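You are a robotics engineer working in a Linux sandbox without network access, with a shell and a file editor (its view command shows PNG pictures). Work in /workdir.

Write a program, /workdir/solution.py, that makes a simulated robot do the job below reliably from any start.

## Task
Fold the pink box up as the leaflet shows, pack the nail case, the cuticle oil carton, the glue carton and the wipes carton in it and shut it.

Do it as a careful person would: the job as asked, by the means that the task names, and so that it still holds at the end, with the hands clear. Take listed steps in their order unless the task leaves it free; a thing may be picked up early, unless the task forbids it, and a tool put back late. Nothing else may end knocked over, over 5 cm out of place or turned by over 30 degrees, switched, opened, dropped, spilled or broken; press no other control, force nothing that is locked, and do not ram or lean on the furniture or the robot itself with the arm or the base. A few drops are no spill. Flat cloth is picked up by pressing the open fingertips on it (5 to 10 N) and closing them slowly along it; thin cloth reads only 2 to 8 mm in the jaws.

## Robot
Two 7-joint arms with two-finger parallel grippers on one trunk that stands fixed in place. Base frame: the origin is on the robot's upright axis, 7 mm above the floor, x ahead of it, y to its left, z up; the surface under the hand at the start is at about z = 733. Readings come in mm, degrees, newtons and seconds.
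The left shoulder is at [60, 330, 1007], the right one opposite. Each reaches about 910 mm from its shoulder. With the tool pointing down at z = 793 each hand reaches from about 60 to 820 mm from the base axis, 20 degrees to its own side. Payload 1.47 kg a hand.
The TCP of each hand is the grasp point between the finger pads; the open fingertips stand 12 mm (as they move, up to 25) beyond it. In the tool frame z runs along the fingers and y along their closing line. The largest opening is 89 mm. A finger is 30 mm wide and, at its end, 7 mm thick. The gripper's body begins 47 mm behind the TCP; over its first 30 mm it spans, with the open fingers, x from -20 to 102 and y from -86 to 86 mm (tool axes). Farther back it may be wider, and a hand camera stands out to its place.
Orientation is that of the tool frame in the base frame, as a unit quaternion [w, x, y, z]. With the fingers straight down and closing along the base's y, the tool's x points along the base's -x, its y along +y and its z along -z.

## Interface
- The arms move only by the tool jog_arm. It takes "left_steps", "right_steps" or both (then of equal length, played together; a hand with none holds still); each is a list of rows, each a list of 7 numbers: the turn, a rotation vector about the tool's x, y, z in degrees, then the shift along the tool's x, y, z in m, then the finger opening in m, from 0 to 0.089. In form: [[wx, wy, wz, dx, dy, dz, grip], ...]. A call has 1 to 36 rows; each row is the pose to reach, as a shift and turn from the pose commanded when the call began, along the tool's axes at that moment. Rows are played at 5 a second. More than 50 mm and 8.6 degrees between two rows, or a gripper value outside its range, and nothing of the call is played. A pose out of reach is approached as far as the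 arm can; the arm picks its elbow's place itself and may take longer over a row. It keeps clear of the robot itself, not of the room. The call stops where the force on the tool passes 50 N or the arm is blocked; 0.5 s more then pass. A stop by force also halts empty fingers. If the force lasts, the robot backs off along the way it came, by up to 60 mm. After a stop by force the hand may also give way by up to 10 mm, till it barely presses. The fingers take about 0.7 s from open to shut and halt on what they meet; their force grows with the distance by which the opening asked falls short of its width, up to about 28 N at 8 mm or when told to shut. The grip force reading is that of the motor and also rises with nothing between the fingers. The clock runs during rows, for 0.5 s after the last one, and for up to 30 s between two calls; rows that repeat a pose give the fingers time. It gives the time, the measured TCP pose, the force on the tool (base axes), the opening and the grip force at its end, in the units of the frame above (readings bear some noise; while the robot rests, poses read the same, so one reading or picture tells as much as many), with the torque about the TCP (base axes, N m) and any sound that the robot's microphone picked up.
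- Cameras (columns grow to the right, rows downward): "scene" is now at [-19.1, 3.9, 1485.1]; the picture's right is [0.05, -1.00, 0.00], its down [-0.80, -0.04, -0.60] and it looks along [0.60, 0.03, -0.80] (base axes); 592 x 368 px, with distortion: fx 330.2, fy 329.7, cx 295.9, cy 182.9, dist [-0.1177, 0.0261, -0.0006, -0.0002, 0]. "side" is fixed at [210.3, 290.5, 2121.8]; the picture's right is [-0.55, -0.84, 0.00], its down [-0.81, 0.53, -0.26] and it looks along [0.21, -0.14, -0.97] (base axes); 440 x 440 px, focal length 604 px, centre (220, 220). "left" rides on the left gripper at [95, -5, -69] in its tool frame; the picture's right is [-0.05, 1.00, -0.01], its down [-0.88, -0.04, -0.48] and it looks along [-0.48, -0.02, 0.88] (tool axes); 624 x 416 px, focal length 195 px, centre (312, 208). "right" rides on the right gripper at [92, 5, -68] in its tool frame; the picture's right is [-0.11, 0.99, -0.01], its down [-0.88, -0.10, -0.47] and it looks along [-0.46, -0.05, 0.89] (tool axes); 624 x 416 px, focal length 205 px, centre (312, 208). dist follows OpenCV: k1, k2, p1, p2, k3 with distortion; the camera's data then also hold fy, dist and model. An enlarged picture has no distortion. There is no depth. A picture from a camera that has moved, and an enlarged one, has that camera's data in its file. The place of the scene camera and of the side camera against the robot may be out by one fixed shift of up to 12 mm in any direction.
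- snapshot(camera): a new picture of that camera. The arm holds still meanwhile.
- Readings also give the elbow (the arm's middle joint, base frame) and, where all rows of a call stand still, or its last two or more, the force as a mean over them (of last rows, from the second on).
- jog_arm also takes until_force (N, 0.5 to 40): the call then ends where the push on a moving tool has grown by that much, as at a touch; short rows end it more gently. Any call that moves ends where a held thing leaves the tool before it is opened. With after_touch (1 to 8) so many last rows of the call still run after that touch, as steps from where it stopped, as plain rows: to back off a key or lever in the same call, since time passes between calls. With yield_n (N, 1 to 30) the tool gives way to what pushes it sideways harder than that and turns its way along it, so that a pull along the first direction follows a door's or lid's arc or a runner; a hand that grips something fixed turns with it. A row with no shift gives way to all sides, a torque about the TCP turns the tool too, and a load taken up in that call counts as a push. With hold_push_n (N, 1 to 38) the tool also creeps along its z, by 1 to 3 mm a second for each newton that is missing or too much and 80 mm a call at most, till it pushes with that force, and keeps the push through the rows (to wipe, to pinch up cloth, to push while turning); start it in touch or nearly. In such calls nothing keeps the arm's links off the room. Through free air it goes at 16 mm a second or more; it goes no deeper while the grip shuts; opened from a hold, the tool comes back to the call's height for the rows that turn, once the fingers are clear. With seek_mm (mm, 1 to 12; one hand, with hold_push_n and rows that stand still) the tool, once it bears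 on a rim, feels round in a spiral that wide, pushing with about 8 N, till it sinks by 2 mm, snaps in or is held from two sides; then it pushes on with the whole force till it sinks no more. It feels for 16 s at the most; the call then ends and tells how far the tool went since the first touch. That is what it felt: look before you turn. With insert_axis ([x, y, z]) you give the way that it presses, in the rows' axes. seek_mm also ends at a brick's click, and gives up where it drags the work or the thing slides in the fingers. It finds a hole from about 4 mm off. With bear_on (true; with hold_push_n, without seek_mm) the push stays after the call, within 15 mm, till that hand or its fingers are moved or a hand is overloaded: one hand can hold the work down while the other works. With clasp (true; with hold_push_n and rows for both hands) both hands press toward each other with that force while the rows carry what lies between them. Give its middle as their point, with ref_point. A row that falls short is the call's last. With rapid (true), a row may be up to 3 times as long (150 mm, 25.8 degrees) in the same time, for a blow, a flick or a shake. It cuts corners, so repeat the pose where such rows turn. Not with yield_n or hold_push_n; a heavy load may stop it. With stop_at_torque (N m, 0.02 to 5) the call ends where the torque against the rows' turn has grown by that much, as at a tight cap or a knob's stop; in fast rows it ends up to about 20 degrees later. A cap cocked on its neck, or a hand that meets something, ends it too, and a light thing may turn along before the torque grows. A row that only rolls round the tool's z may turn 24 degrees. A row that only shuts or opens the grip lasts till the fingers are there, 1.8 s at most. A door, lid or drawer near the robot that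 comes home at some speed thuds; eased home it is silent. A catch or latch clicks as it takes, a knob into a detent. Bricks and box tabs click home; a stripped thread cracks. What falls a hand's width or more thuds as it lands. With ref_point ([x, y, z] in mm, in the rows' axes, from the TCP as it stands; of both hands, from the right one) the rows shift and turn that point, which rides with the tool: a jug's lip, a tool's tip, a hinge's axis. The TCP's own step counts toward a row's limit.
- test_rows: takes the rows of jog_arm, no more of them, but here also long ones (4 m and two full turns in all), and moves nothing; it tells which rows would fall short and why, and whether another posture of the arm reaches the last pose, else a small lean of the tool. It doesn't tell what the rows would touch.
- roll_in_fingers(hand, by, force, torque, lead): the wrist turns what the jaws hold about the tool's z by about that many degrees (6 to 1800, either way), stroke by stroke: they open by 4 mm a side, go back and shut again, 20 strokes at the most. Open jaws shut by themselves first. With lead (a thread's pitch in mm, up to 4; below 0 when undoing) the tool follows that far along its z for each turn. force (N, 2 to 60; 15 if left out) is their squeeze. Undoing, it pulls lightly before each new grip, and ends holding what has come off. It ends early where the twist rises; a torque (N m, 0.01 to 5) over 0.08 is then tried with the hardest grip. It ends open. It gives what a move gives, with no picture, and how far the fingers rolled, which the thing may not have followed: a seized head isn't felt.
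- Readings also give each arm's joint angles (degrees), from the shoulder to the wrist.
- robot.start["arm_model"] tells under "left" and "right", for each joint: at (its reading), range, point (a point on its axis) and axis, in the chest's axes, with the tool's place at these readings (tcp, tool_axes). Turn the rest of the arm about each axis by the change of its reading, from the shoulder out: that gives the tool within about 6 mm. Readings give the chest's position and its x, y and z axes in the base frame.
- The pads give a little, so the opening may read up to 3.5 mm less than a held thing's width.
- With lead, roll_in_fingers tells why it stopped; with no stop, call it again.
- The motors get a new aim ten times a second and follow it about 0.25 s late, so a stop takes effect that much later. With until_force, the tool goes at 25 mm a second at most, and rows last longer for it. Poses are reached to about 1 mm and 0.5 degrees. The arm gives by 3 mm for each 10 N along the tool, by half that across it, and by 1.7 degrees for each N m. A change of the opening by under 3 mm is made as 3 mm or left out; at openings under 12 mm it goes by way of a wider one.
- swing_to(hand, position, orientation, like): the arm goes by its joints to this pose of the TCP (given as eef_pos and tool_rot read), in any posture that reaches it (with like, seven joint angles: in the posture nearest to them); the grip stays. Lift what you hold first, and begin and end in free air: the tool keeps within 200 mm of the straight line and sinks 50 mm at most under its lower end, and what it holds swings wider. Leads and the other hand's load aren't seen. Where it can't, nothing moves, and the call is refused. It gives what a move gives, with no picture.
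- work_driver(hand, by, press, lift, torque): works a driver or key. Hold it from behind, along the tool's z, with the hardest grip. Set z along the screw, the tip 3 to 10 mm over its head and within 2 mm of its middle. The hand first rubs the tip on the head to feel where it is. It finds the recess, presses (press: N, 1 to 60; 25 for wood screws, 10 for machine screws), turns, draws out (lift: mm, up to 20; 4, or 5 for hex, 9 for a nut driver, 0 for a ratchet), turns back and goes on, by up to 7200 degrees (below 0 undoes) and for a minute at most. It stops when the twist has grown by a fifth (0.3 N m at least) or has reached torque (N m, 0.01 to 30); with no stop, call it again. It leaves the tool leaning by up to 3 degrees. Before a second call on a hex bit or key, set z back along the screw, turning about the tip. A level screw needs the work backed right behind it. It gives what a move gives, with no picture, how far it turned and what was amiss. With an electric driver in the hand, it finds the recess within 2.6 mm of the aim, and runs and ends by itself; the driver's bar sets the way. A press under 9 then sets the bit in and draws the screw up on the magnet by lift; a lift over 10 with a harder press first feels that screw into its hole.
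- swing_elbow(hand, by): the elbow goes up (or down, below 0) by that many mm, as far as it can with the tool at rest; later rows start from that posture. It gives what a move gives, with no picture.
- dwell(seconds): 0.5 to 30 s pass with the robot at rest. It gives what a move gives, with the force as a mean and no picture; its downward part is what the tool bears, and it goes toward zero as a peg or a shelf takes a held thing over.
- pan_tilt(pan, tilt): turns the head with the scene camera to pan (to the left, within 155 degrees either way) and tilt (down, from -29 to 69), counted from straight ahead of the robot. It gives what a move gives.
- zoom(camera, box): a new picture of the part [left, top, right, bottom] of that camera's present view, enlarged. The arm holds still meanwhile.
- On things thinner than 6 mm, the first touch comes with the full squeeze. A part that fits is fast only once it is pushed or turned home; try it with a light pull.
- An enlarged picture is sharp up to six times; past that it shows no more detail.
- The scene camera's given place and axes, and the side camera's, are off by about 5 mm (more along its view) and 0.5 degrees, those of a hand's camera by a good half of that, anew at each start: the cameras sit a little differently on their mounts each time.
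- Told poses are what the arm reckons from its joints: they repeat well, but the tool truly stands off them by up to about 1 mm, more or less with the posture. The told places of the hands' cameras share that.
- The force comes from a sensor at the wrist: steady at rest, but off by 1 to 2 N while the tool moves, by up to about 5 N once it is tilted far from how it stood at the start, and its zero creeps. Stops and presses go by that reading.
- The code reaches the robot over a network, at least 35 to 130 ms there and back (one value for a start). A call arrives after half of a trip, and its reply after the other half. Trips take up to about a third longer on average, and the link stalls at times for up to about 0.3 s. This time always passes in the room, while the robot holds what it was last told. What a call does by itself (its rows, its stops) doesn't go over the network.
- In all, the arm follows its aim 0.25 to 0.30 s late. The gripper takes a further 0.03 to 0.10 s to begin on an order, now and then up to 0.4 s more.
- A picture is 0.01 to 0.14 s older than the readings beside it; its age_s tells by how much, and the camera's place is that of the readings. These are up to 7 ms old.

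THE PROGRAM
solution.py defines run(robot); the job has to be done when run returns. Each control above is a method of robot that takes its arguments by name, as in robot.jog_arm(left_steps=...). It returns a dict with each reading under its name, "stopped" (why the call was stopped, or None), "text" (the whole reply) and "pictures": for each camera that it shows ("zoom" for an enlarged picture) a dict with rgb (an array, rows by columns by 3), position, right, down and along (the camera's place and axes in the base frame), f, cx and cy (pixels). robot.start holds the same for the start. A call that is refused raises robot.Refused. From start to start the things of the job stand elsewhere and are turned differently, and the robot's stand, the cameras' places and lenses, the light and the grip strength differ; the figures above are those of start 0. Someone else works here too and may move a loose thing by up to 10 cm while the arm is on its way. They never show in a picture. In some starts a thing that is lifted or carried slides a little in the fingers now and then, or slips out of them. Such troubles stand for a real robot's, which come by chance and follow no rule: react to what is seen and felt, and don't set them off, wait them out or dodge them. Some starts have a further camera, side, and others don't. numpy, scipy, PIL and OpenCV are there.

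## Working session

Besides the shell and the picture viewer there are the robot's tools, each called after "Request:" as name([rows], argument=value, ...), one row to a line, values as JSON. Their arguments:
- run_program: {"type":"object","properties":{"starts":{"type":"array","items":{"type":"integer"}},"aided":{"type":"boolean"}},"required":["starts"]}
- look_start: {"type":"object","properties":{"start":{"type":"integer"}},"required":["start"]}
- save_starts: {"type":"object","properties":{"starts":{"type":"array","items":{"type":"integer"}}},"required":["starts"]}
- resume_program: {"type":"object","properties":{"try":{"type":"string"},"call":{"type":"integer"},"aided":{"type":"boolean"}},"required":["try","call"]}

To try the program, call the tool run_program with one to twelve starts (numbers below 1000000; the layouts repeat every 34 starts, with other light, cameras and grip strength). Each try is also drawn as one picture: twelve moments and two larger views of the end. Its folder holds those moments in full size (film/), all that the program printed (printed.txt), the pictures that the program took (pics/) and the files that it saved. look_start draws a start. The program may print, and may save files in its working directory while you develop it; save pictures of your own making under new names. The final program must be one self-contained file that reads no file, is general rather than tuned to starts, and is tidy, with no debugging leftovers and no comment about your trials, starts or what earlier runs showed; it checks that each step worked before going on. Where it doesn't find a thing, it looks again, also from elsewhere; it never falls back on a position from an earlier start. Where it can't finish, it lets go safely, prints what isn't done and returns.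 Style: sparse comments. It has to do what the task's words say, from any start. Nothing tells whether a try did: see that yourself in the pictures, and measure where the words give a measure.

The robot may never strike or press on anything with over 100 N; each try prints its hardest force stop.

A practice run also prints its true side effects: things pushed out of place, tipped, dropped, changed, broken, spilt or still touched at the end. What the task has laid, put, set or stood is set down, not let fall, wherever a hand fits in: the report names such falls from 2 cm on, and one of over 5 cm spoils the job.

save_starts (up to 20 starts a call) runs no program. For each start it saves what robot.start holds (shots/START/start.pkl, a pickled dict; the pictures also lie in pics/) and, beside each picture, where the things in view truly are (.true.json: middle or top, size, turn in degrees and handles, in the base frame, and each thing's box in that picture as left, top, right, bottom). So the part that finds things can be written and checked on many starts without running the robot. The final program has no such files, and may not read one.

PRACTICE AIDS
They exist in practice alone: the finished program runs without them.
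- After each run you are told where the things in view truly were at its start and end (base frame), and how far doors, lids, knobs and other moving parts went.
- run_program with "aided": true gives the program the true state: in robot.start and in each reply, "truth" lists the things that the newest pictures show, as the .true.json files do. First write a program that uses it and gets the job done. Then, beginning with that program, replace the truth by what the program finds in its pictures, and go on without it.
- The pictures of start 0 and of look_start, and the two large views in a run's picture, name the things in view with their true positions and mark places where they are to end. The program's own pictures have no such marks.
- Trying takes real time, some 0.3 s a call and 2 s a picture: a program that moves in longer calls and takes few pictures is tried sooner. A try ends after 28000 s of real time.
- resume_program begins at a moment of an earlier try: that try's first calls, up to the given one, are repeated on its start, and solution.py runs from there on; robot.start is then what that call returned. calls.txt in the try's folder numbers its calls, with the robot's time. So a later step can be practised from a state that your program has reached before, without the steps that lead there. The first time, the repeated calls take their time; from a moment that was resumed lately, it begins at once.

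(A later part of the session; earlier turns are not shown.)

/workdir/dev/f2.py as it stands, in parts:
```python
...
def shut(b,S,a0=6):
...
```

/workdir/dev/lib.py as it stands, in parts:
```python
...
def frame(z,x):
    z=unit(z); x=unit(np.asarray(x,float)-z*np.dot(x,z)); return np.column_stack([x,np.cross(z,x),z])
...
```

```bash
cd /workdir && ls dev runs | head -120
```

```text
dev:
e1.py
e2.py
e3.py
e4.py
e5.py
e6.py
e7.py
f1.py
f1d.py
f2.py
film.py
l.sh
lib.py
mk.sh
mont.py
rect.py
top.py
tr.py
z.sh

runs:
003_start0
004_start0
005_start30
006_start30
007_start30
008_start30
009_start30
010_start30
011_start30
012_start30
013_start30
014_start30
015_start30
016_start30
017_start30
018_start30
019_start30
020_start30
021_start30
022_start30
023_start30
024_start30
025_start30
026_start30
027_start30
028_start30
029_start30
030_start11
030_start16
031_start16
032_start16
033_start16
034_start16
035_start16
036_start16
037_start16
038_start16
039_start16
040_start16
041_start16
042_start16
043_start16
044_start16
045_start16
046_start16
047_start16
048_start16
049_start16
050_start16
051_start16
052_start16
053_start16
054_start16
055_start16
```

```bash
cd /workdir && cat dev/lib.py
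```

```text
import numpy as np, cv2, pickle
from scipy.spatial.transform import Rotation as Rot
np.set_printoptions(precision=1,suppress=True,linewidth=200)
_log=open('log.txt','w')
def log(*a): print(*a,file=_log,flush=True)
A=lambda *a: np.array(a,float)
def unit(v): v=np.asarray(v,float); return v/np.linalg.norm(v)
def rot(axis,deg): return Rot.from_rotvec(unit(axis)*np.radians(deg)).as_matrix()
def q2m(q): return Rot.from_quat([q[1],q[2],q[3],q[0]]).as_matrix()
def m2q(m): q=Rot.from_matrix(m).as_quat(); return [float(q[3]),float(q[0]),float(q[1]),float(q[2])]
def frame(z,x):
    z=unit(z); x=unit(np.asarray(x,float)-z*np.dot(x,z)); return np.column_stack([x,np.cross(z,x),z])
X,Y,Z=np.eye(3)
SHORT={'left side':'LS','right side':'RS','left back ear':'LB','right back ear':'RB','left front ear':'LF','right front ear':'RF','front wall':'FW','wall top':'WT','inner wall':'IW','back wall':'BW','lid':'LID','left lid wing':'LW','right lid wing':'RW','lid flap':'FL'}
class Bot:
    def __init__(s,robot):
        s.r=robot; s.last=robot.start; s.cmd={}; s.T={}; s.seen={}
        for h in('left','right'):
            s.cmd[h]=[None,None,s.last[h+'_opening']]; s.sync(h)
        s.eat(robot.start)
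    def eat(s,r):
        s.fresh={t['name']:t for t in r.get('truth',[])}; s.T.update(s.fresh)
    def pos(s,h): return A(*s.last[h+'_eef_pos'])
    def R(s,h): return q2m(s.last[h+'_tool_rot'])
    def F(s,h): return A(*s.last.get(h+'_mean force',s.last[h+'_wrist_force']))
    def sync(s,h): s.cmd[h][0]=s.pos(h); s.cmd[h][1]=s.R(h)
    def swing(s,h,p,R,like=None):
        kw={'like':[float(v) for v in like]} if like is not None else {}
        s.last=s.r.swing_to(hand=h,position=[float(v) for v in p],orientation=m2q(R),**kw); s.sync(h); s.eat(s.last)
    def dense(s,h,way,step,astep):
        p,R,g=s.cmd[h]; out=[]
        for w in way:
            w=list(w)+[None]*(3-len(w))
            p1=p if w[0] is None else np.asarray(w[0],float); R1=R if w[1] is None else w[1]; g1=g if w[2] is None else w[2]
            rv=Rot.from_matrix(R.T@R1).as_rotvec()
            n=int(max(1,np.ceil(np.linalg.norm(p1-p)/step-1e-6),np.ceil(np.degrees(np.linalg.norm(rv))/astep-1e-6)))
            for i in range(1,n+1): out.append((p+(p1-p)*i/n,R@Rot.from_rotvec(rv*i/n).as_matrix(),g1))
            p,R,g=p1,R1,g1
        return out
    def go(s,left=None,right=None,step=30,astep=7,**kw):
        P={h:s.dense(h,w,step,astep) for h,w in(('left',left),('right',right)) if w}
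        n=max(len(v) for v in P.values())
        for h in P: P[h]+= [P[h][-1]]*(n-len(P[h]))
        for i in range(0,n,36):
            a={}
            for h in P:
                p0,R0,_=s.cmd[h]
                a[h+'_steps']=[[*map(float,Rot.from_matrix(R0.T@R).as_rotvec(degrees=True)),*map(float,R0.T@(p-p0)/1000),float(np.clip(g,0,89))/1000] for p,R,g in P[h][i:i+36]]
            s.last=s.r.jog_arm(**a,**kw); s.eat(s.last)
            for h in P: s.cmd[h]=list(P[h][i:i+36][-1])
            for h in P:
                if not s.last['stopped'] and not kw and np.linalg.norm(s.cmd[h][0]-s.pos(h))>12+np.linalg.norm(s.F(h)): log('  SHORT',h,s.cmd[h][0]-s.pos(h),s.last[h+'_joint angles'],[l for l in s.last['text'].split('\n') if 'short' in l]); raise SystemExit
            if s.last['stopped'] or 'hold_push_n' in kw or 'yield_n' in kw:
                for h in P: s.sync(h)
            if s.last['stopped']:
                log('  stopped:',s.last['stopped'][11:70])
                if 'its limit' in s.last['stopped']: raise SystemExit
                return s.last['stopped']
    def mv(s,h,*way,**kw): return s.go(**{h:list(way)},**kw)
    def state(s,tag='',hands=('left','right')):
        b=s.fresh.get('pink box')
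        t=' '.join(f"{v}={s.fresh['pink box '+k]['now']:.0f}" for k,v in SHORT.items() if 'pink box '+k in s.fresh and abs(s.fresh['pink box '+k]['now']-s.seen.get(k,0))>1.4); s.seen.update({k:s.fresh['pink box '+k]['now'] for k,v in SHORT.items() if v+'=' in t})
        log(tag,*[f"{h[0]}F{s.F(h)}" for h in hands],'|',*([int(v) for v in b['centre']+[b['yaw'],b['tilt']]] if b else []),t,*[l for l in s.last['text'].split('\n') if 'sound' in l or 'heard' in l])
    def snap(s,cam):
        r=s.r.snapshot(camera=cam); s.eat(r); return r['pictures'][cam]
    def zoom(s,cam,box):
        r=s.r.zoom(camera=cam,box=[int(v) for v in box]); s.eat(r); return r['pictures']['zoom']
    def zoom_at(s,cam,pic,P,half):
        u=project(pic,P); d=np.dot(np.asarray(P)-pic['position'],pic['along']); w=half*pic['f']/d; H,W=pic['rgb'].shape[:2]; hh=w*H/W
        return s.zoom(cam,[max(0,u[0]-w),max(0,u[1]-hh),min(W,u[0]+w),min(H,u[1]+hh)])
def project(pic,P):
    d=np.asarray(P,float)-pic['position']; z=d@pic['along']; x=d@pic['right']/z; y=d@pic['down']/z
    if 'dist' in pic:
        k1,k2,p1,p2,k3=pic['dist']; r2=x*x+y*y; k=1+k1*r2+k2*r2**2+k3*r2**3
        x,y=x*k+2*p1*x*y+p2*(r2+2*x*x),y*k+p1*(r2+2*y*y)+2*p2*x*y
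    return np.stack([pic['f']*x+pic['cx'],pic.get('fy',pic['f'])*y+pic['cy']],-1)
def tip(g): return np.sqrt(55**2-(g/2-9)**2)-29.9
PIV={'left side':(-86.5,0),'right side':(86.5,0),'front wall':(0,-91.5),'back wall':(0,91.5)}
def true_box(b):
    T=b.fresh; t=T['pink box']; P=[(0,0)]; Q=[t['centre'][:2]]
    for k,v in PIV.items():
        if 'pink box '+k in T: P.append(v); Q.append(T['pink box '+k]['pivot'][:2])
    P=np.array(P,float); Q=np.array(Q,float); p=P-P.mean(0); q=Q-Q.mean(0)
    yaw=np.degrees(np.arctan2((p[:,0]*q[:,1]-p[:,1]*q[:,0]).sum(),(p*q).sum())) if len(P)>2 else t['yaw']
    yaw=(yaw+t['yaw'])/2
    R=rot(Z,yaw); c=Q.mean(0)-R[:2,:2]@P.mean(0)
    return A(*c,t['foot_top_z'][0]),R
class Arm:
    def __init__(s,start,h):
        m=start['arm_model'][h]; C=np.array(start['chest axes']).T; o=A(*start['chest position'])
        s.at=A(*m['at']); s.lo,s.hi=np.array(m['range']).T; s.pt=np.array(m['point'])@C.T+o
        s.ax=np.array([unit(a) for a in m['axis']])@C.T; s.tcp=C@A(*m['tcp'])+o; s.R0=Rot.from_matrix(C@np.array(m['tool_axes']).T).as_matrix()
        s.K=np.array([np.cross(np.eye(3),a) for a in s.ax]); s.K2=s.K@s.K
    def fk(s,q):
        d=np.radians(q-s.at)[:,None,None]; E=np.eye(3)+np.sin(d)*s.K+(1-np.cos(d))*s.K2
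        R=np.eye(3); t=np.zeros(3); P=np.zeros((7,3)); Ax=np.zeros((7,3))
        for i in range(7):
            P[i]=R@s.pt[i]+t; Ax[i]=R@s.ax[i]; R=R@E[i]; t=P[i]-R@s.pt[i]
        return R@s.tcp+t,R@s.R0,P,Ax
    def ik(s,p,R,q,it=60,pull=0.2):
        q=np.array(q,float)
        for k in range(it):
            p0,R0,P,Ax=s.fk(q); e=np.r_[(p-p0)/300,Rot.from_matrix(R@R0.T).as_rotvec()]; n=np.linalg.norm(e)
            J=np.vstack([np.cross(Ax,p0-P).T/300,Ax.T]); Ji=J.T@np.linalg.inv(J@J.T+(1e-4+0.02*n*n)*np.eye(6))
            z=np.zeros(7); z[2]=-np.radians(q[2])*pull*(k<it-10)
            dq=Ji@e+z-Ji@(J@z)
            if n<1e-3 and abs(dq).max()<2e-3: break
            q=np.clip(q+np.degrees(dq)*min(1,0.4/abs(dq).max()),s.lo+2,s.hi-2)
        return q,n
    def solve(s,p,R):
        d=p-s.pt[0]; j1=np.degrees(np.arctan2(d[1],d[0]))*s.ax[0][2]
        return min((s.ik(p,R,[j1,10,0,80,0,70,j7]) for j7 in(0,-120,120)),key=lambda r:r[1]*1000+abs(r[0][2])+abs(r[0][4])*0.2)
def arms(robot):
    st=robot.start if 'arm_model' in robot.start else pickle.load(open('/workdir/shots/0/start.pkl','rb'))
    return {h:Arm(st,h) for h in('left','right')}
def place(b,h,p,R):
    if not hasattr(b,'arm'): b.arm=arms(b.r)
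    q,e=b.arm[h].solve(p,R); b.swing(h,p,R,q); log('swing',h,q,round(e,3),A(*b.last[h+'_joint angles']))
def ang(b,n): return b.fresh.get('pink box '+n,{}).get('now')
def watch(b,cam,P,half):
    z=b.zoom_at(cam,b.cam(cam),P,half)
def cam(s,h):
    o={'left':([95,-5,-69],195),'right':([92,5,-68],205)}[h]; R=s.R(h)
    if not hasattr(s,'mount'): s.mount={}
    if h not in s.mount:
        p=s.snap(h); s.mount[h]=dict(p,position=R.T@(p['position']-s.pos(h)),**{k:R.T@p[k] for k in('right','down','along')})
    m=s.mount[h]; return dict(m,position=s.pos(h)+R@m['position'],**{k:R@m[k] for k in('right','down','along')})
Bot.cam=cam

KP=A(1500,1500,1000,1000,1000,800,800)
def comp(b,h):
    if not hasattr(b,'arm'): b.arm=arms(b.r)
    p,R,P,Ax=b.arm[h].fk(A(*b.last[h+'_joint angles'])); J=np.cross(Ax,p+R[:,2]*20-P).T/1000
    return J@np.diag(1000/KP)@J.T+R@np.diag([.15,.15,.3])@R.T
def sc(a): return np.sin(np.radians(a)),np.cos(np.radians(a))
```

```bash
cd /workdir && cat dev/f1.py dev/f2.py; cat dev/e2.py dev/e5.py dev/e7.py; cat dev/mk.sh dev/l.sh dev/z.sh
```

```text
def low(R,g=0): return R@A(15*np.sign(-R[2,0])*(abs(R[2,0])>.03),(g/2+4.2)*np.sign(-R[2,1])*(abs(R[2,1])>.03),tip(g))
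def hold(b,h,P,R,F,up=70):
    p=P-low(R)
    b.mv(h,(p+Z*up,R,0)); b.mv(h,(p+Z*8,),step=15); b.mv(h,(p,),step=3)
    b.grip_at=p; push(b,h,F)
def push(b,h,F):
    b.press=comp(b,h)@F; b.mv(h,(b.grip_at+b.press,),step=5)
    b.mv(h,(),(),(),hold_push_n=float(-F[2]),bear_on=True,insert_axis=list(map(float,b.cmd[h][1].T@-Z))); b.state(f'hold {b.pos(h)-b.grip_at}',[h])
def unhold(b,h,up=80):
    b.cmd[h][0]=b.cmd[h][0]+b.press; p=b.cmd[h][0]-b.press*1.1; b.mv(h,(p,),(p+Z*10,),step=8); b.sync(h); b.mv(h,(b.cmd[h][0]+Z*up,),step=20)
def lift(b,h,H,o,L,xdir,N=13,T=5,top=50,clear=60):
    """H on the hinge at table level"""
    R=frame(-Z-0.065*o,xdir); e=R@A(0,44.4*np.sign(R[:,1]@o),tip(88.8))
    E=H+o*L
    b.mv(h,(E+o*6+Z*clear-e,R,89)); land(b,h,E+o*6-e); C=comp(b,h); z0=(b.pos(h)+e)[2]
    b.mv(h,(b.cmd[h][0]-o*8,),step=3)
    for i in range(6):
        F=b.F(h); b.state(f'edge {(b.pos(h)+e-E)@o:.1f} z{(b.pos(h)+e-E)[2]:.1f}',[h])
        if F@o>N-2: break
        d=C@(o*max(F@o-N,-9)+Z*(F[2]-2.5)); d[2]=min(d[2],C[2,2]*(F[2]-2.5)); b.mv(h,(b.cmd[h][0]+d,),step=3)
    H0=H+Z*(z0-H[2]); H=b.cmd[h][0]+C@F+e-o*L
    def at(a):
        s,c=sc(a); r=o*c+Z*s; t=Z*c-o*s
        return H+r*L-e+C@(-N*r+min(T,T*a/16)*t)
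    d=np.cumsum(np.minimum(0.8+0.12*np.arange(80),4)); a=np.degrees(d/L)
    b.mv(h,*[(at(x),) for x in [0,*a[a<top],top]],step=6); b.state(f'lifted {H-H0}',[h]); ok=np.linalg.norm(b.F(h))>2; H=H0
    s,c=sc(top); b.mv(h,(H+(o*c+Z*s)*(L+8)-e,),(H+o*(L+8)+Z*(L*s+4)-e,),*[(H+o*(L+6)+Z*5-e,)]*(L<60),step=10); b.state('rest',[h])
    if not ok: raise SystemExit
    return R,e,H
def sweep(b,h,H,o,L,e,angles,T=5.5):
    C=comp(b,h); way=[]
    for a in angles:
        s,c=sc(a); r=o*c+Z*s; t=Z*c-o*s
        if a<90: p=H+o*(L*c+1.5*s)+Z*max(3,min(L*s-8,38))
        else: p=H+Z*1.5+r*(L-9)-t*1.5
        way.append((p-e+C@(T*t),))
    b.mv(h,*way,step=6)
def wait(b,ts,h='left'):
    for t in ts:
        b.last=b.r.dwell(seconds=t); b.eat(b.last); b.state(f' +{t}',[h])
def side(b,s,over=152):
    h='left'; c,Rb=true_box(b); o=Rb@X*s; L=48.5
    R,e,H=lift(b,h,c+Rb@A(s*86.5,35,0),o,L,Rb@Y,clear=65)
    c,Rb=true_box(b); H=c+Rb@A(s*86.5,35,0)
    sweep(b,h,H,o,L,e,[*range(15,over,8),over],T=5); b.state('over',[h])
    sn,cs=sc(over); p=H+Z*1.5+(o*cs+Z*sn)*(L-9)-(Z*cs-o*sn)*1.5-e
    t=Z*cs-o*sn; k=comp(b,h)@t; k/=k@t
    for i in range(3): b.mv(h,(b.cmd[h][0]+k*((p-b.pos(h))@t),),(),step=2)
    b.state(f'{(p-b.pos(h))@t:.1f}',[h])
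    wait(b,(7,))
    b.mv(h,(p+o*25+Z*22,),(p+o*50+Z*22,),(p+o*50+Z*55,),step=10); b.state('side done',[h])
def ear(b,s,t,over=150,r=38,z=9,hold=1,again=False):
    h='left'; c,Rb=true_box(b); R=Rb@frame(-Z,Y); H=A(s*86.5,t*88.2,z)
    def first(a,g=45):
        sn,cs=sc(a); pad=H+A(-s*sn,t*cs,0)*42+A(s*cs,t*sn,0)*1.5+Y*t*15
        return c+Rb@(pad-X*s*g/2)+Z*tip(g),R,g
    def at(a,g):
        sn,cs=sc(a); d=A(-s*sn,t*cs,0); n=A(s*cs,t*sn,0)
        pad=H+d*r+n*1.5+A(s*12*np.clip((100-a)/20,0,1),t*15,0)
        return c+Rb@(pad+X*s*g/2)+Z*tip(g),R,g
    if again: p=at(55,55)[0]; b.mv(h,(p+Z*60,R,55)); b.mv(h,(p,),step=15)
    else:
      p=first(0,60)[0]+Rb@X*s*38; b.mv(h,(p+Z*60,R,60)); b.mv(h,(p,),step=15)
      b.mv(h,*[first(a) for a in range(0,91,10)],step=12); b.state('ear 90',[h])
      p=at(15,55)[0]; b.mv(h,first(60),first(30),(first(30)[0]+Z*50,),(p+Z*50,R,55),step=20); b.state('rest',[h]); b.mv(h,(p,),step=15)
    b.mv(h,*[at(a,55) for a in range(60 if again else 24,121,12)],step=12); b.state('ear 120',[h])
    g=r*sc(over)[0]+3; b.mv(h,at(60+over/2,28+g/2),at(over,g),(),step=12); b.state(f'ear over',[h]); wait(b,(hold,))
    b.mv(h,at(120,40),at(100,50),at(80,55),at(55,55)); b.mv(h,(b.cmd[h][0]+Z*60,),step=15); b.state('ear done',[h])

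def chain(a1,a2,a3,r,off=1.5):
    d=lambda a:A(0,-sc(a)[1],sc(a)[0])
    return A(0,-91.5,1.5)+48*d(a1)+7*d(a1+a2)+r*d(a1+a2+a3)+off*d(a1+a2+a3-90),d(a1+a2+a3+90)
def front(b):
    h='right'; c,Rb=true_box(b); W=lambda *p:c+Rb@A(*p)
    o=-Rb@Y; L=100.5; w=Rb@X; H=W(15,-91.5,0)
    R0=frame(-Z-0.045*o,w); e0=A(15,44.4*np.sign(R0[:,1]@o),tip(88.8)); C=np.zeros((3,3))
    def at(a,N,yaw,roll,out=0,T=1.5):
        s,c=sc(a); r=o*c+Z*s; t=Z*c-o*s; R=rot(Z,yaw)@rot(o,roll)@R0
        return H+r*(L+out-3*min(1,(a/22)**2))-R@e0+C@(-N*r+min(T,T*a/16)*t),R
    p,R=at(0,0,3,0,6); b.mv(h,(p+Z*70,R,89)); land(b,h,p)
    H=H+Z*(b.pos(h)+b.R(h)@e0-H)[2]; C=comp(b,h)
    b.mv(h,at(0,9,3,0),step=3); b.state('edge',[h])
    b.mv(h,*[at(a,8,3,0) for a in(.5,1,2,3,4,6,8,10)],*[at(10,8,3,r) for r in range(3,22,3)],*[at(10,7,y,21,max(0,-y*.5)) for y in(1,-1,-3,-5)],step=20); b.state('walked',[h])
    b.mv(h,*[at(x,6,-5,21,3.5) for x in np.arange(12,61,3)],step=20); b.state('up',[h])
    b.mv(h,at(60,0,-5,21,15),(at(60,0,-5,21,15)[0]+o*60,),step=15); b.state('rest',[h])
    if ang(b,'front wall')<8: raise SystemExit

    c,Rb=true_box(b); C=comp(b,h)
    def at(a1,a2,a3,T,tilt,back=0):
        R=Rb@frame(A(0,sc(tilt)[0],-sc(tilt)[1]),X); p,n=chain(a1,a2,a3,34,1.5+back)
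        return c+Rb@p-R@A(0,4.2*np.sign(R[:,1]@Rb@Y),tip(0))+C@Rb@n*T,R,0
    p,R,_=at(10,5,5,0,30,0); b.mv(h,(p-Rb@Y*25+Z*40,R,0),(p-Rb@Y*25,),(p,),step=15); b.state('under',[h])
    for a in(30,60,90):
        b.mv(h,*[at(x,10,9,1.5,30-x/5) for x in range(max(a-24,12),a+1,6)],step=12); b.state(f'A{a}',[h])
    for a in(50,75,95):
        b.mv(h,*[at(90,x*.65,x*.35,3.5,max(0,12-x/5)) for x in range(a-20,a+1,10)],step=8); b.state(f'B{a}',[h])
def roll(b):
    h='right'; c,Rb=true_box(b); C=comp(b,h)
    def pose(O,t,g,f=A(0,0,0)):
        sn,cs=sc(t); R=Rb@frame(A(0,sn,-cs),X)
        return c+Rb@(O+A(0,cs,sn)*g/2)-R[:,2]*tip(g)+C@Rb@f,R,g
    def at(x):
        a2=min(92,x*.7); I,n=chain(90,a2,x-a2,np.interp(x,[125,152],[37,47])); O=A(0,-93,min(38,I[2])); d=I-O
        return pose(O,np.degrees(np.arctan2(d[2],d[1])),np.linalg.norm(d),A(0,2,-4*(x>75)))
    b.mv(h,pose(A(0,-150,100),35,89)); b.mv(h,pose(A(0,-150,25),35,89),pose(A(0,-120,28),35,89),pose(A(0,-93,38),35,89,Y*2),step=10); b.state('upright',[h])
    b.mv(h,at(50),(),*[at(x) for x in range(56,153,6)]); st=lambda t:b.state(f'{t} z{b.pos(h)[2]-c[2]-tip(b.last["right_opening"]):.1f} g{b.last["right_opening"]} {b.last["right_gripper_force"]}',[h]); st('C')
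    for f in(0,4,8,12,16,20,20):
        g=b.last['right_opening']; p,R,_=pose(A(0,-93,6.5),0,max(10,g-6),-Y*f)
        b.mv(h,(p,R,0),(),step=3); st(f)
        if b.last['right_opening']<11.5: break
    p,R,_=pose(A(0,-93,7),0,10); b.mv(h,(p,R,0),step=3); st('back')
    b.mv(h,(p,R,30),(),(p+Z*55,),step=15); b.state('done',[h]); c,Rb=true_box(b)
    p=pose(A(0,-84,51),0,0)[0]; b.mv(h,(p+Z*10,R,0),(),(p,),(p-C@Z*15,),(),step=4); st('top'); b.mv(h,(p,),(p+Z*50,),step=10); st('off')

def land(b,h,p):
    b.mv(h,(p+Z*8,),(p+Z*4,),step=12); f=b.F(h)[2]
    for d in(1,2.2,3.4,4.6):
        b.mv(h,(p-Z*d,),step=2)
        if b.F(h)[2]-f>1.5: break
    log('land',d,b.pos(h)-p,b.F(h))
def lidpt(a1,a2,s,w=0):
    d=lambda a:A(0,sc(a)[1],sc(a)[0])
    return A(0,91.5,1.5)+48*d(a1)+s*d(a1+a2)+w*d(a1+a2+90)
def shut(b,S,a0=6):
    c,Rb=true_box(b); W=lambda *p:c+Rb@A(*p); h='left'; U=X*-15
    def pose(a,s,lean,bw=90):
        R=Rb@rot(X,-lean)@frame(-Z,X); a1=min(a,bw)
        return W(*(lidpt(a1,a-a1,s,-1.5)+U))-R@A(0,-44.4,tip(88.8)),R,89
    def at(a):
        if a<=30: p,R,g=pose(a,173,60); return p+R[:,2]*14,R,g
        return pose(a,np.interp(a,[30,120,148],[159,153,128]),np.interp(a,[30,105],[60,2]))
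    def tuck(a,phi,f):
        w=88.8*sc(phi)[0]-1.5; se,we=173+40*sc(f)[1]+1.5,40*sc(f)[0]
        s=se-(w-we)*np.tan(np.radians(phi)) if w>we else 174.5+w/np.tan(np.radians(f))
        return pose(a,s-88.8*sc(phi)[1],180-a-phi,np.interp(a,[148,180],[86,88]))
    p,R,_=at(a0); b.mv(h,(p+Rb@Y*115+Z*130,R,89)); b.mv(h,(p+Rb@Y*115+Z*2,),(p+Z*2,),at(a0+3),step=15); b.state('touch'); a0+=3
    b.mv(h,*[at(x) for x in range(a0,148,4)]); b.state('pushed'); b.zoom_at('scene',S,W(0,-30,90),130)
    for q in[(148,28,50),(148,34,66),(148,38,82),(148,40,100),(150,33,102),(153,27,104),(157,21,108),(163,15,116),(167,15,116),(170,15,114)]:
        b.mv(h,tuck(*q),step=5,astep=3); b.state(f'tuck {q} {Rb.T@(b.fresh["pink box lid flap"]["pivot"]-c)}',[h])
        if np.linalg.norm(b.F(h))>15: return
    b.zoom_at('scene',S,W(0,-30,90),130)
    for q in[(173,7,88),(177,2,60),(181,-1,60)]:
        b.mv(h,pose(q[0],88,180-q[0]-q[1],88),step=5,astep=3); b.state(f'home {q}')
    b.mv(h,(b.cmd[h][0]+Z*10,),(b.cmd[h][0]+Z*100+Rb@Y*100,),step=10); b.state('off'); unhold(b,'right',60)
    for t in(1,5,10,20): wait(b,(t,)); log(ang(b,"lid"),ang(b,"back wall"),ang(b,'lid flap'))
    b.zoom_at('scene',S,W(0,-30,90),130)
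def run(robot):
    b=Bot(robot); c,Rb=true_box(b); W=lambda *p:c+Rb@A(*p)
    Rr=Rb@frame(A(0,0.7,-1),X); place(b,'left',W(-90,40,200),Rb@frame(-Z,Y)); place(b,'right',W(0,-120,170),Rr)
    c,Rb=true_box(b); hold(b,'right',W(0,-25,3),Rr,Rb@A(0,0,-35))
    side(b,-1); side(b,1); ear(b,1,1,140); ear(b,-1,1,140)
    unhold(b,'right',50); c,Rb=true_box(b); hold(b,'right',W(0,-178,3),Rr,Rb@A(0,0,-20),up=40)
    ear(b,-1,-1,135); ear(b,1,-1,135)
    unhold(b,'right',50); c,Rb=true_box(b); b.mv('left',(W(0,60,150),))
    hold(b,'left',W(0,45,3),Rb@frame(A(0,-0.45,-1),X),Rb@A(0,0,-33),up=90)
    front(b); roll(b)
    unhold(b,'left',90); b.mv('left',(W(0,200,200),)); b.mv('right',(W(0,-260,150),)); b.zoom_at('scene',b.snap('scene'),c,180)
def fold(b,Hb,ob,xb,over,L=40,g=20):
    h='left'; c,Rb=true_box(b); o=Rb@ob
    R,e,H=lift(b,h,c+Rb@Hb,o,L,Rb@xb,clear=55,N=18,T=5.5)
    c,Rb=true_box(b); H=c+Rb@Hb
    e=R@A(0,g/2*np.sign(R[:,1]@o),tip(g)); b.mv(h,(b.cmd[h][0]+Z*55,),(H+o*(L+g+14)+Z*55-e,R,g),(),(H+o*(L+g+14)+Z*4-e,),step=15) if g==0 else None
    if g: e=R@A(0,44.4*np.sign(R[:,1]@o),tip(88.8))
    else: e=e-o*4.2
    sweep(b,h,H,o,L,e,[*range(15,over,8),over],T=5); b.state('over',[h])
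    sn,cs=sc(over); p=H+Z*1.5+(o*cs+Z*sn)*(L-9)-(Z*cs-o*sn)*1.5-e
    wait(b,(3,))
    b.mv(h,(p+o*25+Z*22,),(p+o*50+Z*22,),(p+o*50+Z*55,),step=10); b.state('fold done',[h])
def run(robot):
    b=Bot(robot); b.snap('scene'); c,Rb=true_box(b); W=lambda *p:c+Rb@A(*p)
    Rr=Rb@frame(A(0,0.6,-1),X); b.mv('left',(W(-90,290,150),Rb@frame(-Z,Y))); b.mv('right',(W(0,-100,170),Rr),(W(0,170,170),))
    hold(b,'right',W(0,190,3),Rr,A(0,0,-15)); b.cmd['right'][0]=b.grip_at+b.press; b.mv('right',(b.grip_at+b.press+Rb@X*40,),step=8); b.state('dragged'); b.cmd['right'][0]=b.cmd['right'][0]-b.press; unhold(b,'right',10); c,Rb=true_box(b)
    hold(b,'right',W(0,190,3),Rr,A(0,0,-35),up=15)
    fold(b,A(-82,255,0),-X,Y,165); fold(b,A(82,255,0),X,Y,165)
    b.mv('left',(W(0,320,130),),(None,Rb@frame(-Z,X)))
    fold(b,A(0,312.4,0),Y,X,170,g=0)
    unhold(b,'right',100); b.mv('left',(W(0,400,200),)); c,Rb=true_box(b)
    hold(b,'right',W(0,20,3),Rb@frame(A(0,0.45,-1),X),A(0,0,-25),up=100)
    b.zoom_at('scene',b.snap('scene'),W(0,130,20),260); b.state('end')
def run(robot):
    b=Bot(robot); S=b.snap('scene'); c,Rb=true_box(b); W=lambda *p:c+Rb@A(*p); h='left'; b.press=comp(b,'right')@A(0,0,-30)
    b.mv(h,(W(0,300,220),Rb@frame(-Z,X+Y)))
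    unhold(b,'right',10); Rr=Rb@frame(A(0,1.2,-1),X); b.mv('right',(W(0,-70,90),),(W(50,-130,110),Rr))
    hold(b,'right',W(50,-90,51),Rr,A(0,0,-33),up=30); shut(b,S)
#!/bin/bash
cd /workdir/dev; cat lib.py "$@" > ../solution.py; python3 -m py_compile ../solution.py
#!/bin/bash
cd /workdir; for d in $(ls -d runs/* | tail -${1:-1}); do echo $d $(date +%d.%H:%M); tail -5 $d/printed.txt; sed 's/\[ */[/g; s/  */ /g; s/ \]/]/g' $d/log.txt | grep -v "changed by as" | grep -E "${2:-.}"; done
#!/bin/bash
cd /workdir; d=$(ls -d runs/* | tail -1); python3 dev/mont.py v/a.png ${1:-3} ${2:-0.7} $(ls $d/pics/*zoom.png)
```

```bash
cd /workdir
ls v shots/16 shots/16/pics; cat shots/16/pics/*scene.true.json | python3 -c "
import json,sys
d=json.load(sys.stdin)
for t in (d if isinstance(d,list) else d.get('truth',d)): print(t)
" | cut -c1-420
```

```text
shots/16:
pics
start.pkl

shots/16/pics:
000_left.json
000_left.png
000_left.true.json
000_right.json
000_right.png
000_right.true.json
000_scene.json
000_scene.png
000_scene.true.json
000_side.json
000_side.png
000_side.true.json

v:
a.png
b.png
blank.png
time_s
things
```

View /workdir/start0/pics/000_scene.png

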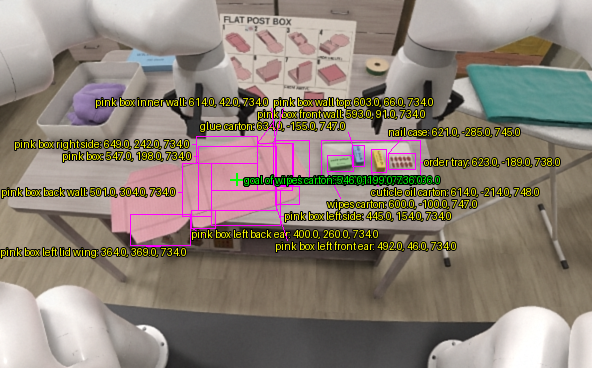

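```bash
cd /workdir && ls runs/003_start0/pics runs/004_start0/pics | head -60; python3 -c "
import json
d=json.load(open('shots/16/pics/000_scene.true.json'))
for t in d['things']: print(str(t)[:380])"
```

```text
runs/003_start0/pics:
000_left.json
000_left.png
000_right.json
000_right.png
000_scene.json
000_scene.png
000_side.json
000_side.png
004_scene.json
004_scene.png
005_zoom.json
005_zoom.png
006_zoom.json
006_zoom.png
007_zoom.json
007_zoom.png
008_zoom.json
008_zoom.png
009_zoom.json
009_zoom.png
010_zoom.json
010_zoom.png

runs/004_start0/pics:
000_left.json
000_left.png
000_right.json
000_right.png
000_scene.json
000_scene.png
000_side.json
000_side.png
002_left.json
002_left.png
003_zoom.json
003_zoom.png
004_zoom.json
004_zoom.png
007_left.json
007_left.png
008_zoom.json
008_zoom.png
009_zoom.json
009_zoom.png
011_left.json
011_left.png
012_zoom.json
012_zoom.png
013_zoom.json
013_zoom.png
017_scene.json
017_scene.png
019_zoom.json
019_zoom.png
021_zoom.json
021_zoom.png
024_zoom.json
024_zoom.png
026_zoom.json
{'name': 'pink box', 'centre': [533.0, 101.0, 735.0], 'size': [173.0, 183.0, 3.0], 'yaw': 6.0, 'tilt': 0, 'foot_top_z': [733.0, 736.0], 'box': [194, 174, 266, 237]}
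{'name': 'nail case', 'centre': [695.0, -300.0, 747.0], 'size': [51.0, 75.0, 19.0], 'yaw': -162.0, 'tilt': 0, 'foot_top_z': [738.0, 757.0], 'box': [341, 139, 369, 158]}
{'name': 'pink box inside', 'top': [533.0, 103.0, 736.0], 'size': [146.0, 146.0], 'yaw': 6.0}
{'name': 'cuticle oil carton', 'centre': [753.0, -262.0, 750.0], 'size': [76.0, 28.0, 25.0], 'yaw': 113.0, 'tilt': 0, 'foot_top_z': [738.0, 762.0], 'box': [327, 126, 351, 144]}
{'name': 'glue carton', 'centre': [776.0, -208.0, 747.0], 'size': [61.0, 20.0, 19.0], 'yaw': -66.0, 'tilt': 0, 'foot_top_z': [738.0, 756.0], 'box': [312, 125, 332, 139]}
{'name': 'wipes carton', 'centre': [824.0, -190.0, 746.0], 'size': [58.0, 31.0, 18.0], 'yaw': -39.0, 'tilt': 0, 'foot_top_z': [738.0, 755.0], 'box': [306, 116, 322, 131]}
{'name': 'pink box left back ear', 'centre': [412.0, 205.0, 735.0], 'handles': [[420.0, 226.0, 735.0]], 'moves': 'turns', 'axis': [1.0, 0.1, 0.0], 'pivot': [414.0, 178.0, 735.0], 'now': 0.0, 'shut_open': [90.0, 0.0], 'box': [177, 237, 199, 255]}
{'name': 'pink box left side', 'centre': [423.0, 90.0, 735.0], 'moves': 'turns', 'axis': [-0.1, 1.0, 0.0], 'pivot': [447.0, 93.0, 735.0], 'now': 0.0, 'shut_open': [90.0, 0.0], 'box': [198, 223, 269, 253]}
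{'name': 'pink box back wall', 'centre': [522.0, 216.0, 735.0], 'moves': 'turns', 'axis': [1.0, 0.1, 0.0], 'pivot': [524.0, 192.0, 735.0], 'now': -0.0, 'shut_open': [90.0, 0.0], 'box': [178, 186, 197, 241]}
{'name': 'pink box left lid wing', 'centre': [410.0, 319.0, 735.0], 'handles': [[396.0, 329.0, 735.0]], 'moves': 'turns', 'axis': [-0.1, 1.0, 0.0], 'pivot': [429.0, 318.0, 735.0], 'now': 0.0, 'shut_open': [90.0, 0.0], 'box': [113, 238, 176, 265]}
{'name': 'pink box left front ear', 'centre': [435.0, -27.0, 735.0], 'handles': [[447.0, -48.0, 735.0]], 'moves': 'turns', 'axis': [-1.0, -0.1, 0.0], 'pivot': [432.0, 2.0, 735.0], 'now': -0.0, 'shut_open': [90.0, 0.0], 'box': [265, 219, 290, 238]}
{'name': 'pink box lid', 'centre': [511.0, 326.0, 735.0], 'moves': 'turns', 'axis': [1.0, 0.1, 0.0], 'pivot': [520.0, 240.0, 735.0], 'now': 0.0, 'shut_open': [90.0, 0.0], 'box': [110, 190, 179, 253]}
{'name': 'pink box front wall', 'centre': [545.0, -14.0, 735.0], 'moves': 'turns', 'axis': [-1.0, -0.1, 0.0], 'pivot': [543.0, 10.0, 735.0], 'now': -0.0, 'shut_open': [90.0, 0.0], 'box': [256, 172, 284, 224]}
{'name': 'pink box right back ear', 'centre': [632.0, 227.0, 735.0], 'handles': [[626.0, 247.0, 735.0]], 'moves': 'turns', 'axis': [1.0, 0.1, 0.0], 'pivot': [635.0, 200.0, 735.0], 'now': 0.0, 'shut_open': [90.0, 0.0], 'box': [176, 174, 196, 188]}
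{'name': 'pink box right side', 'centre': [644.0, 112.0, 735.0], 'moves': 'turns', 'axis': [0.1, -1.0, 0.0], 'pivot': [620.0, 110.0, 735.0], 'now': 0.0, 'shut_open': [90.0, 0.0], 'box': [195, 163, 255, 186]}
{'name': 'pink box wall top', 'centre': [548.0, -41.0, 735.0], 'moves': 'turns', 'axis': [-1.0, -0.1, 0.0], 'pivot': [547.0, -38.0, 735.0], 'now': -0.0, 'shut_open': [90.0, 0.0], 'box': [273, 173, 286, 218]}
```

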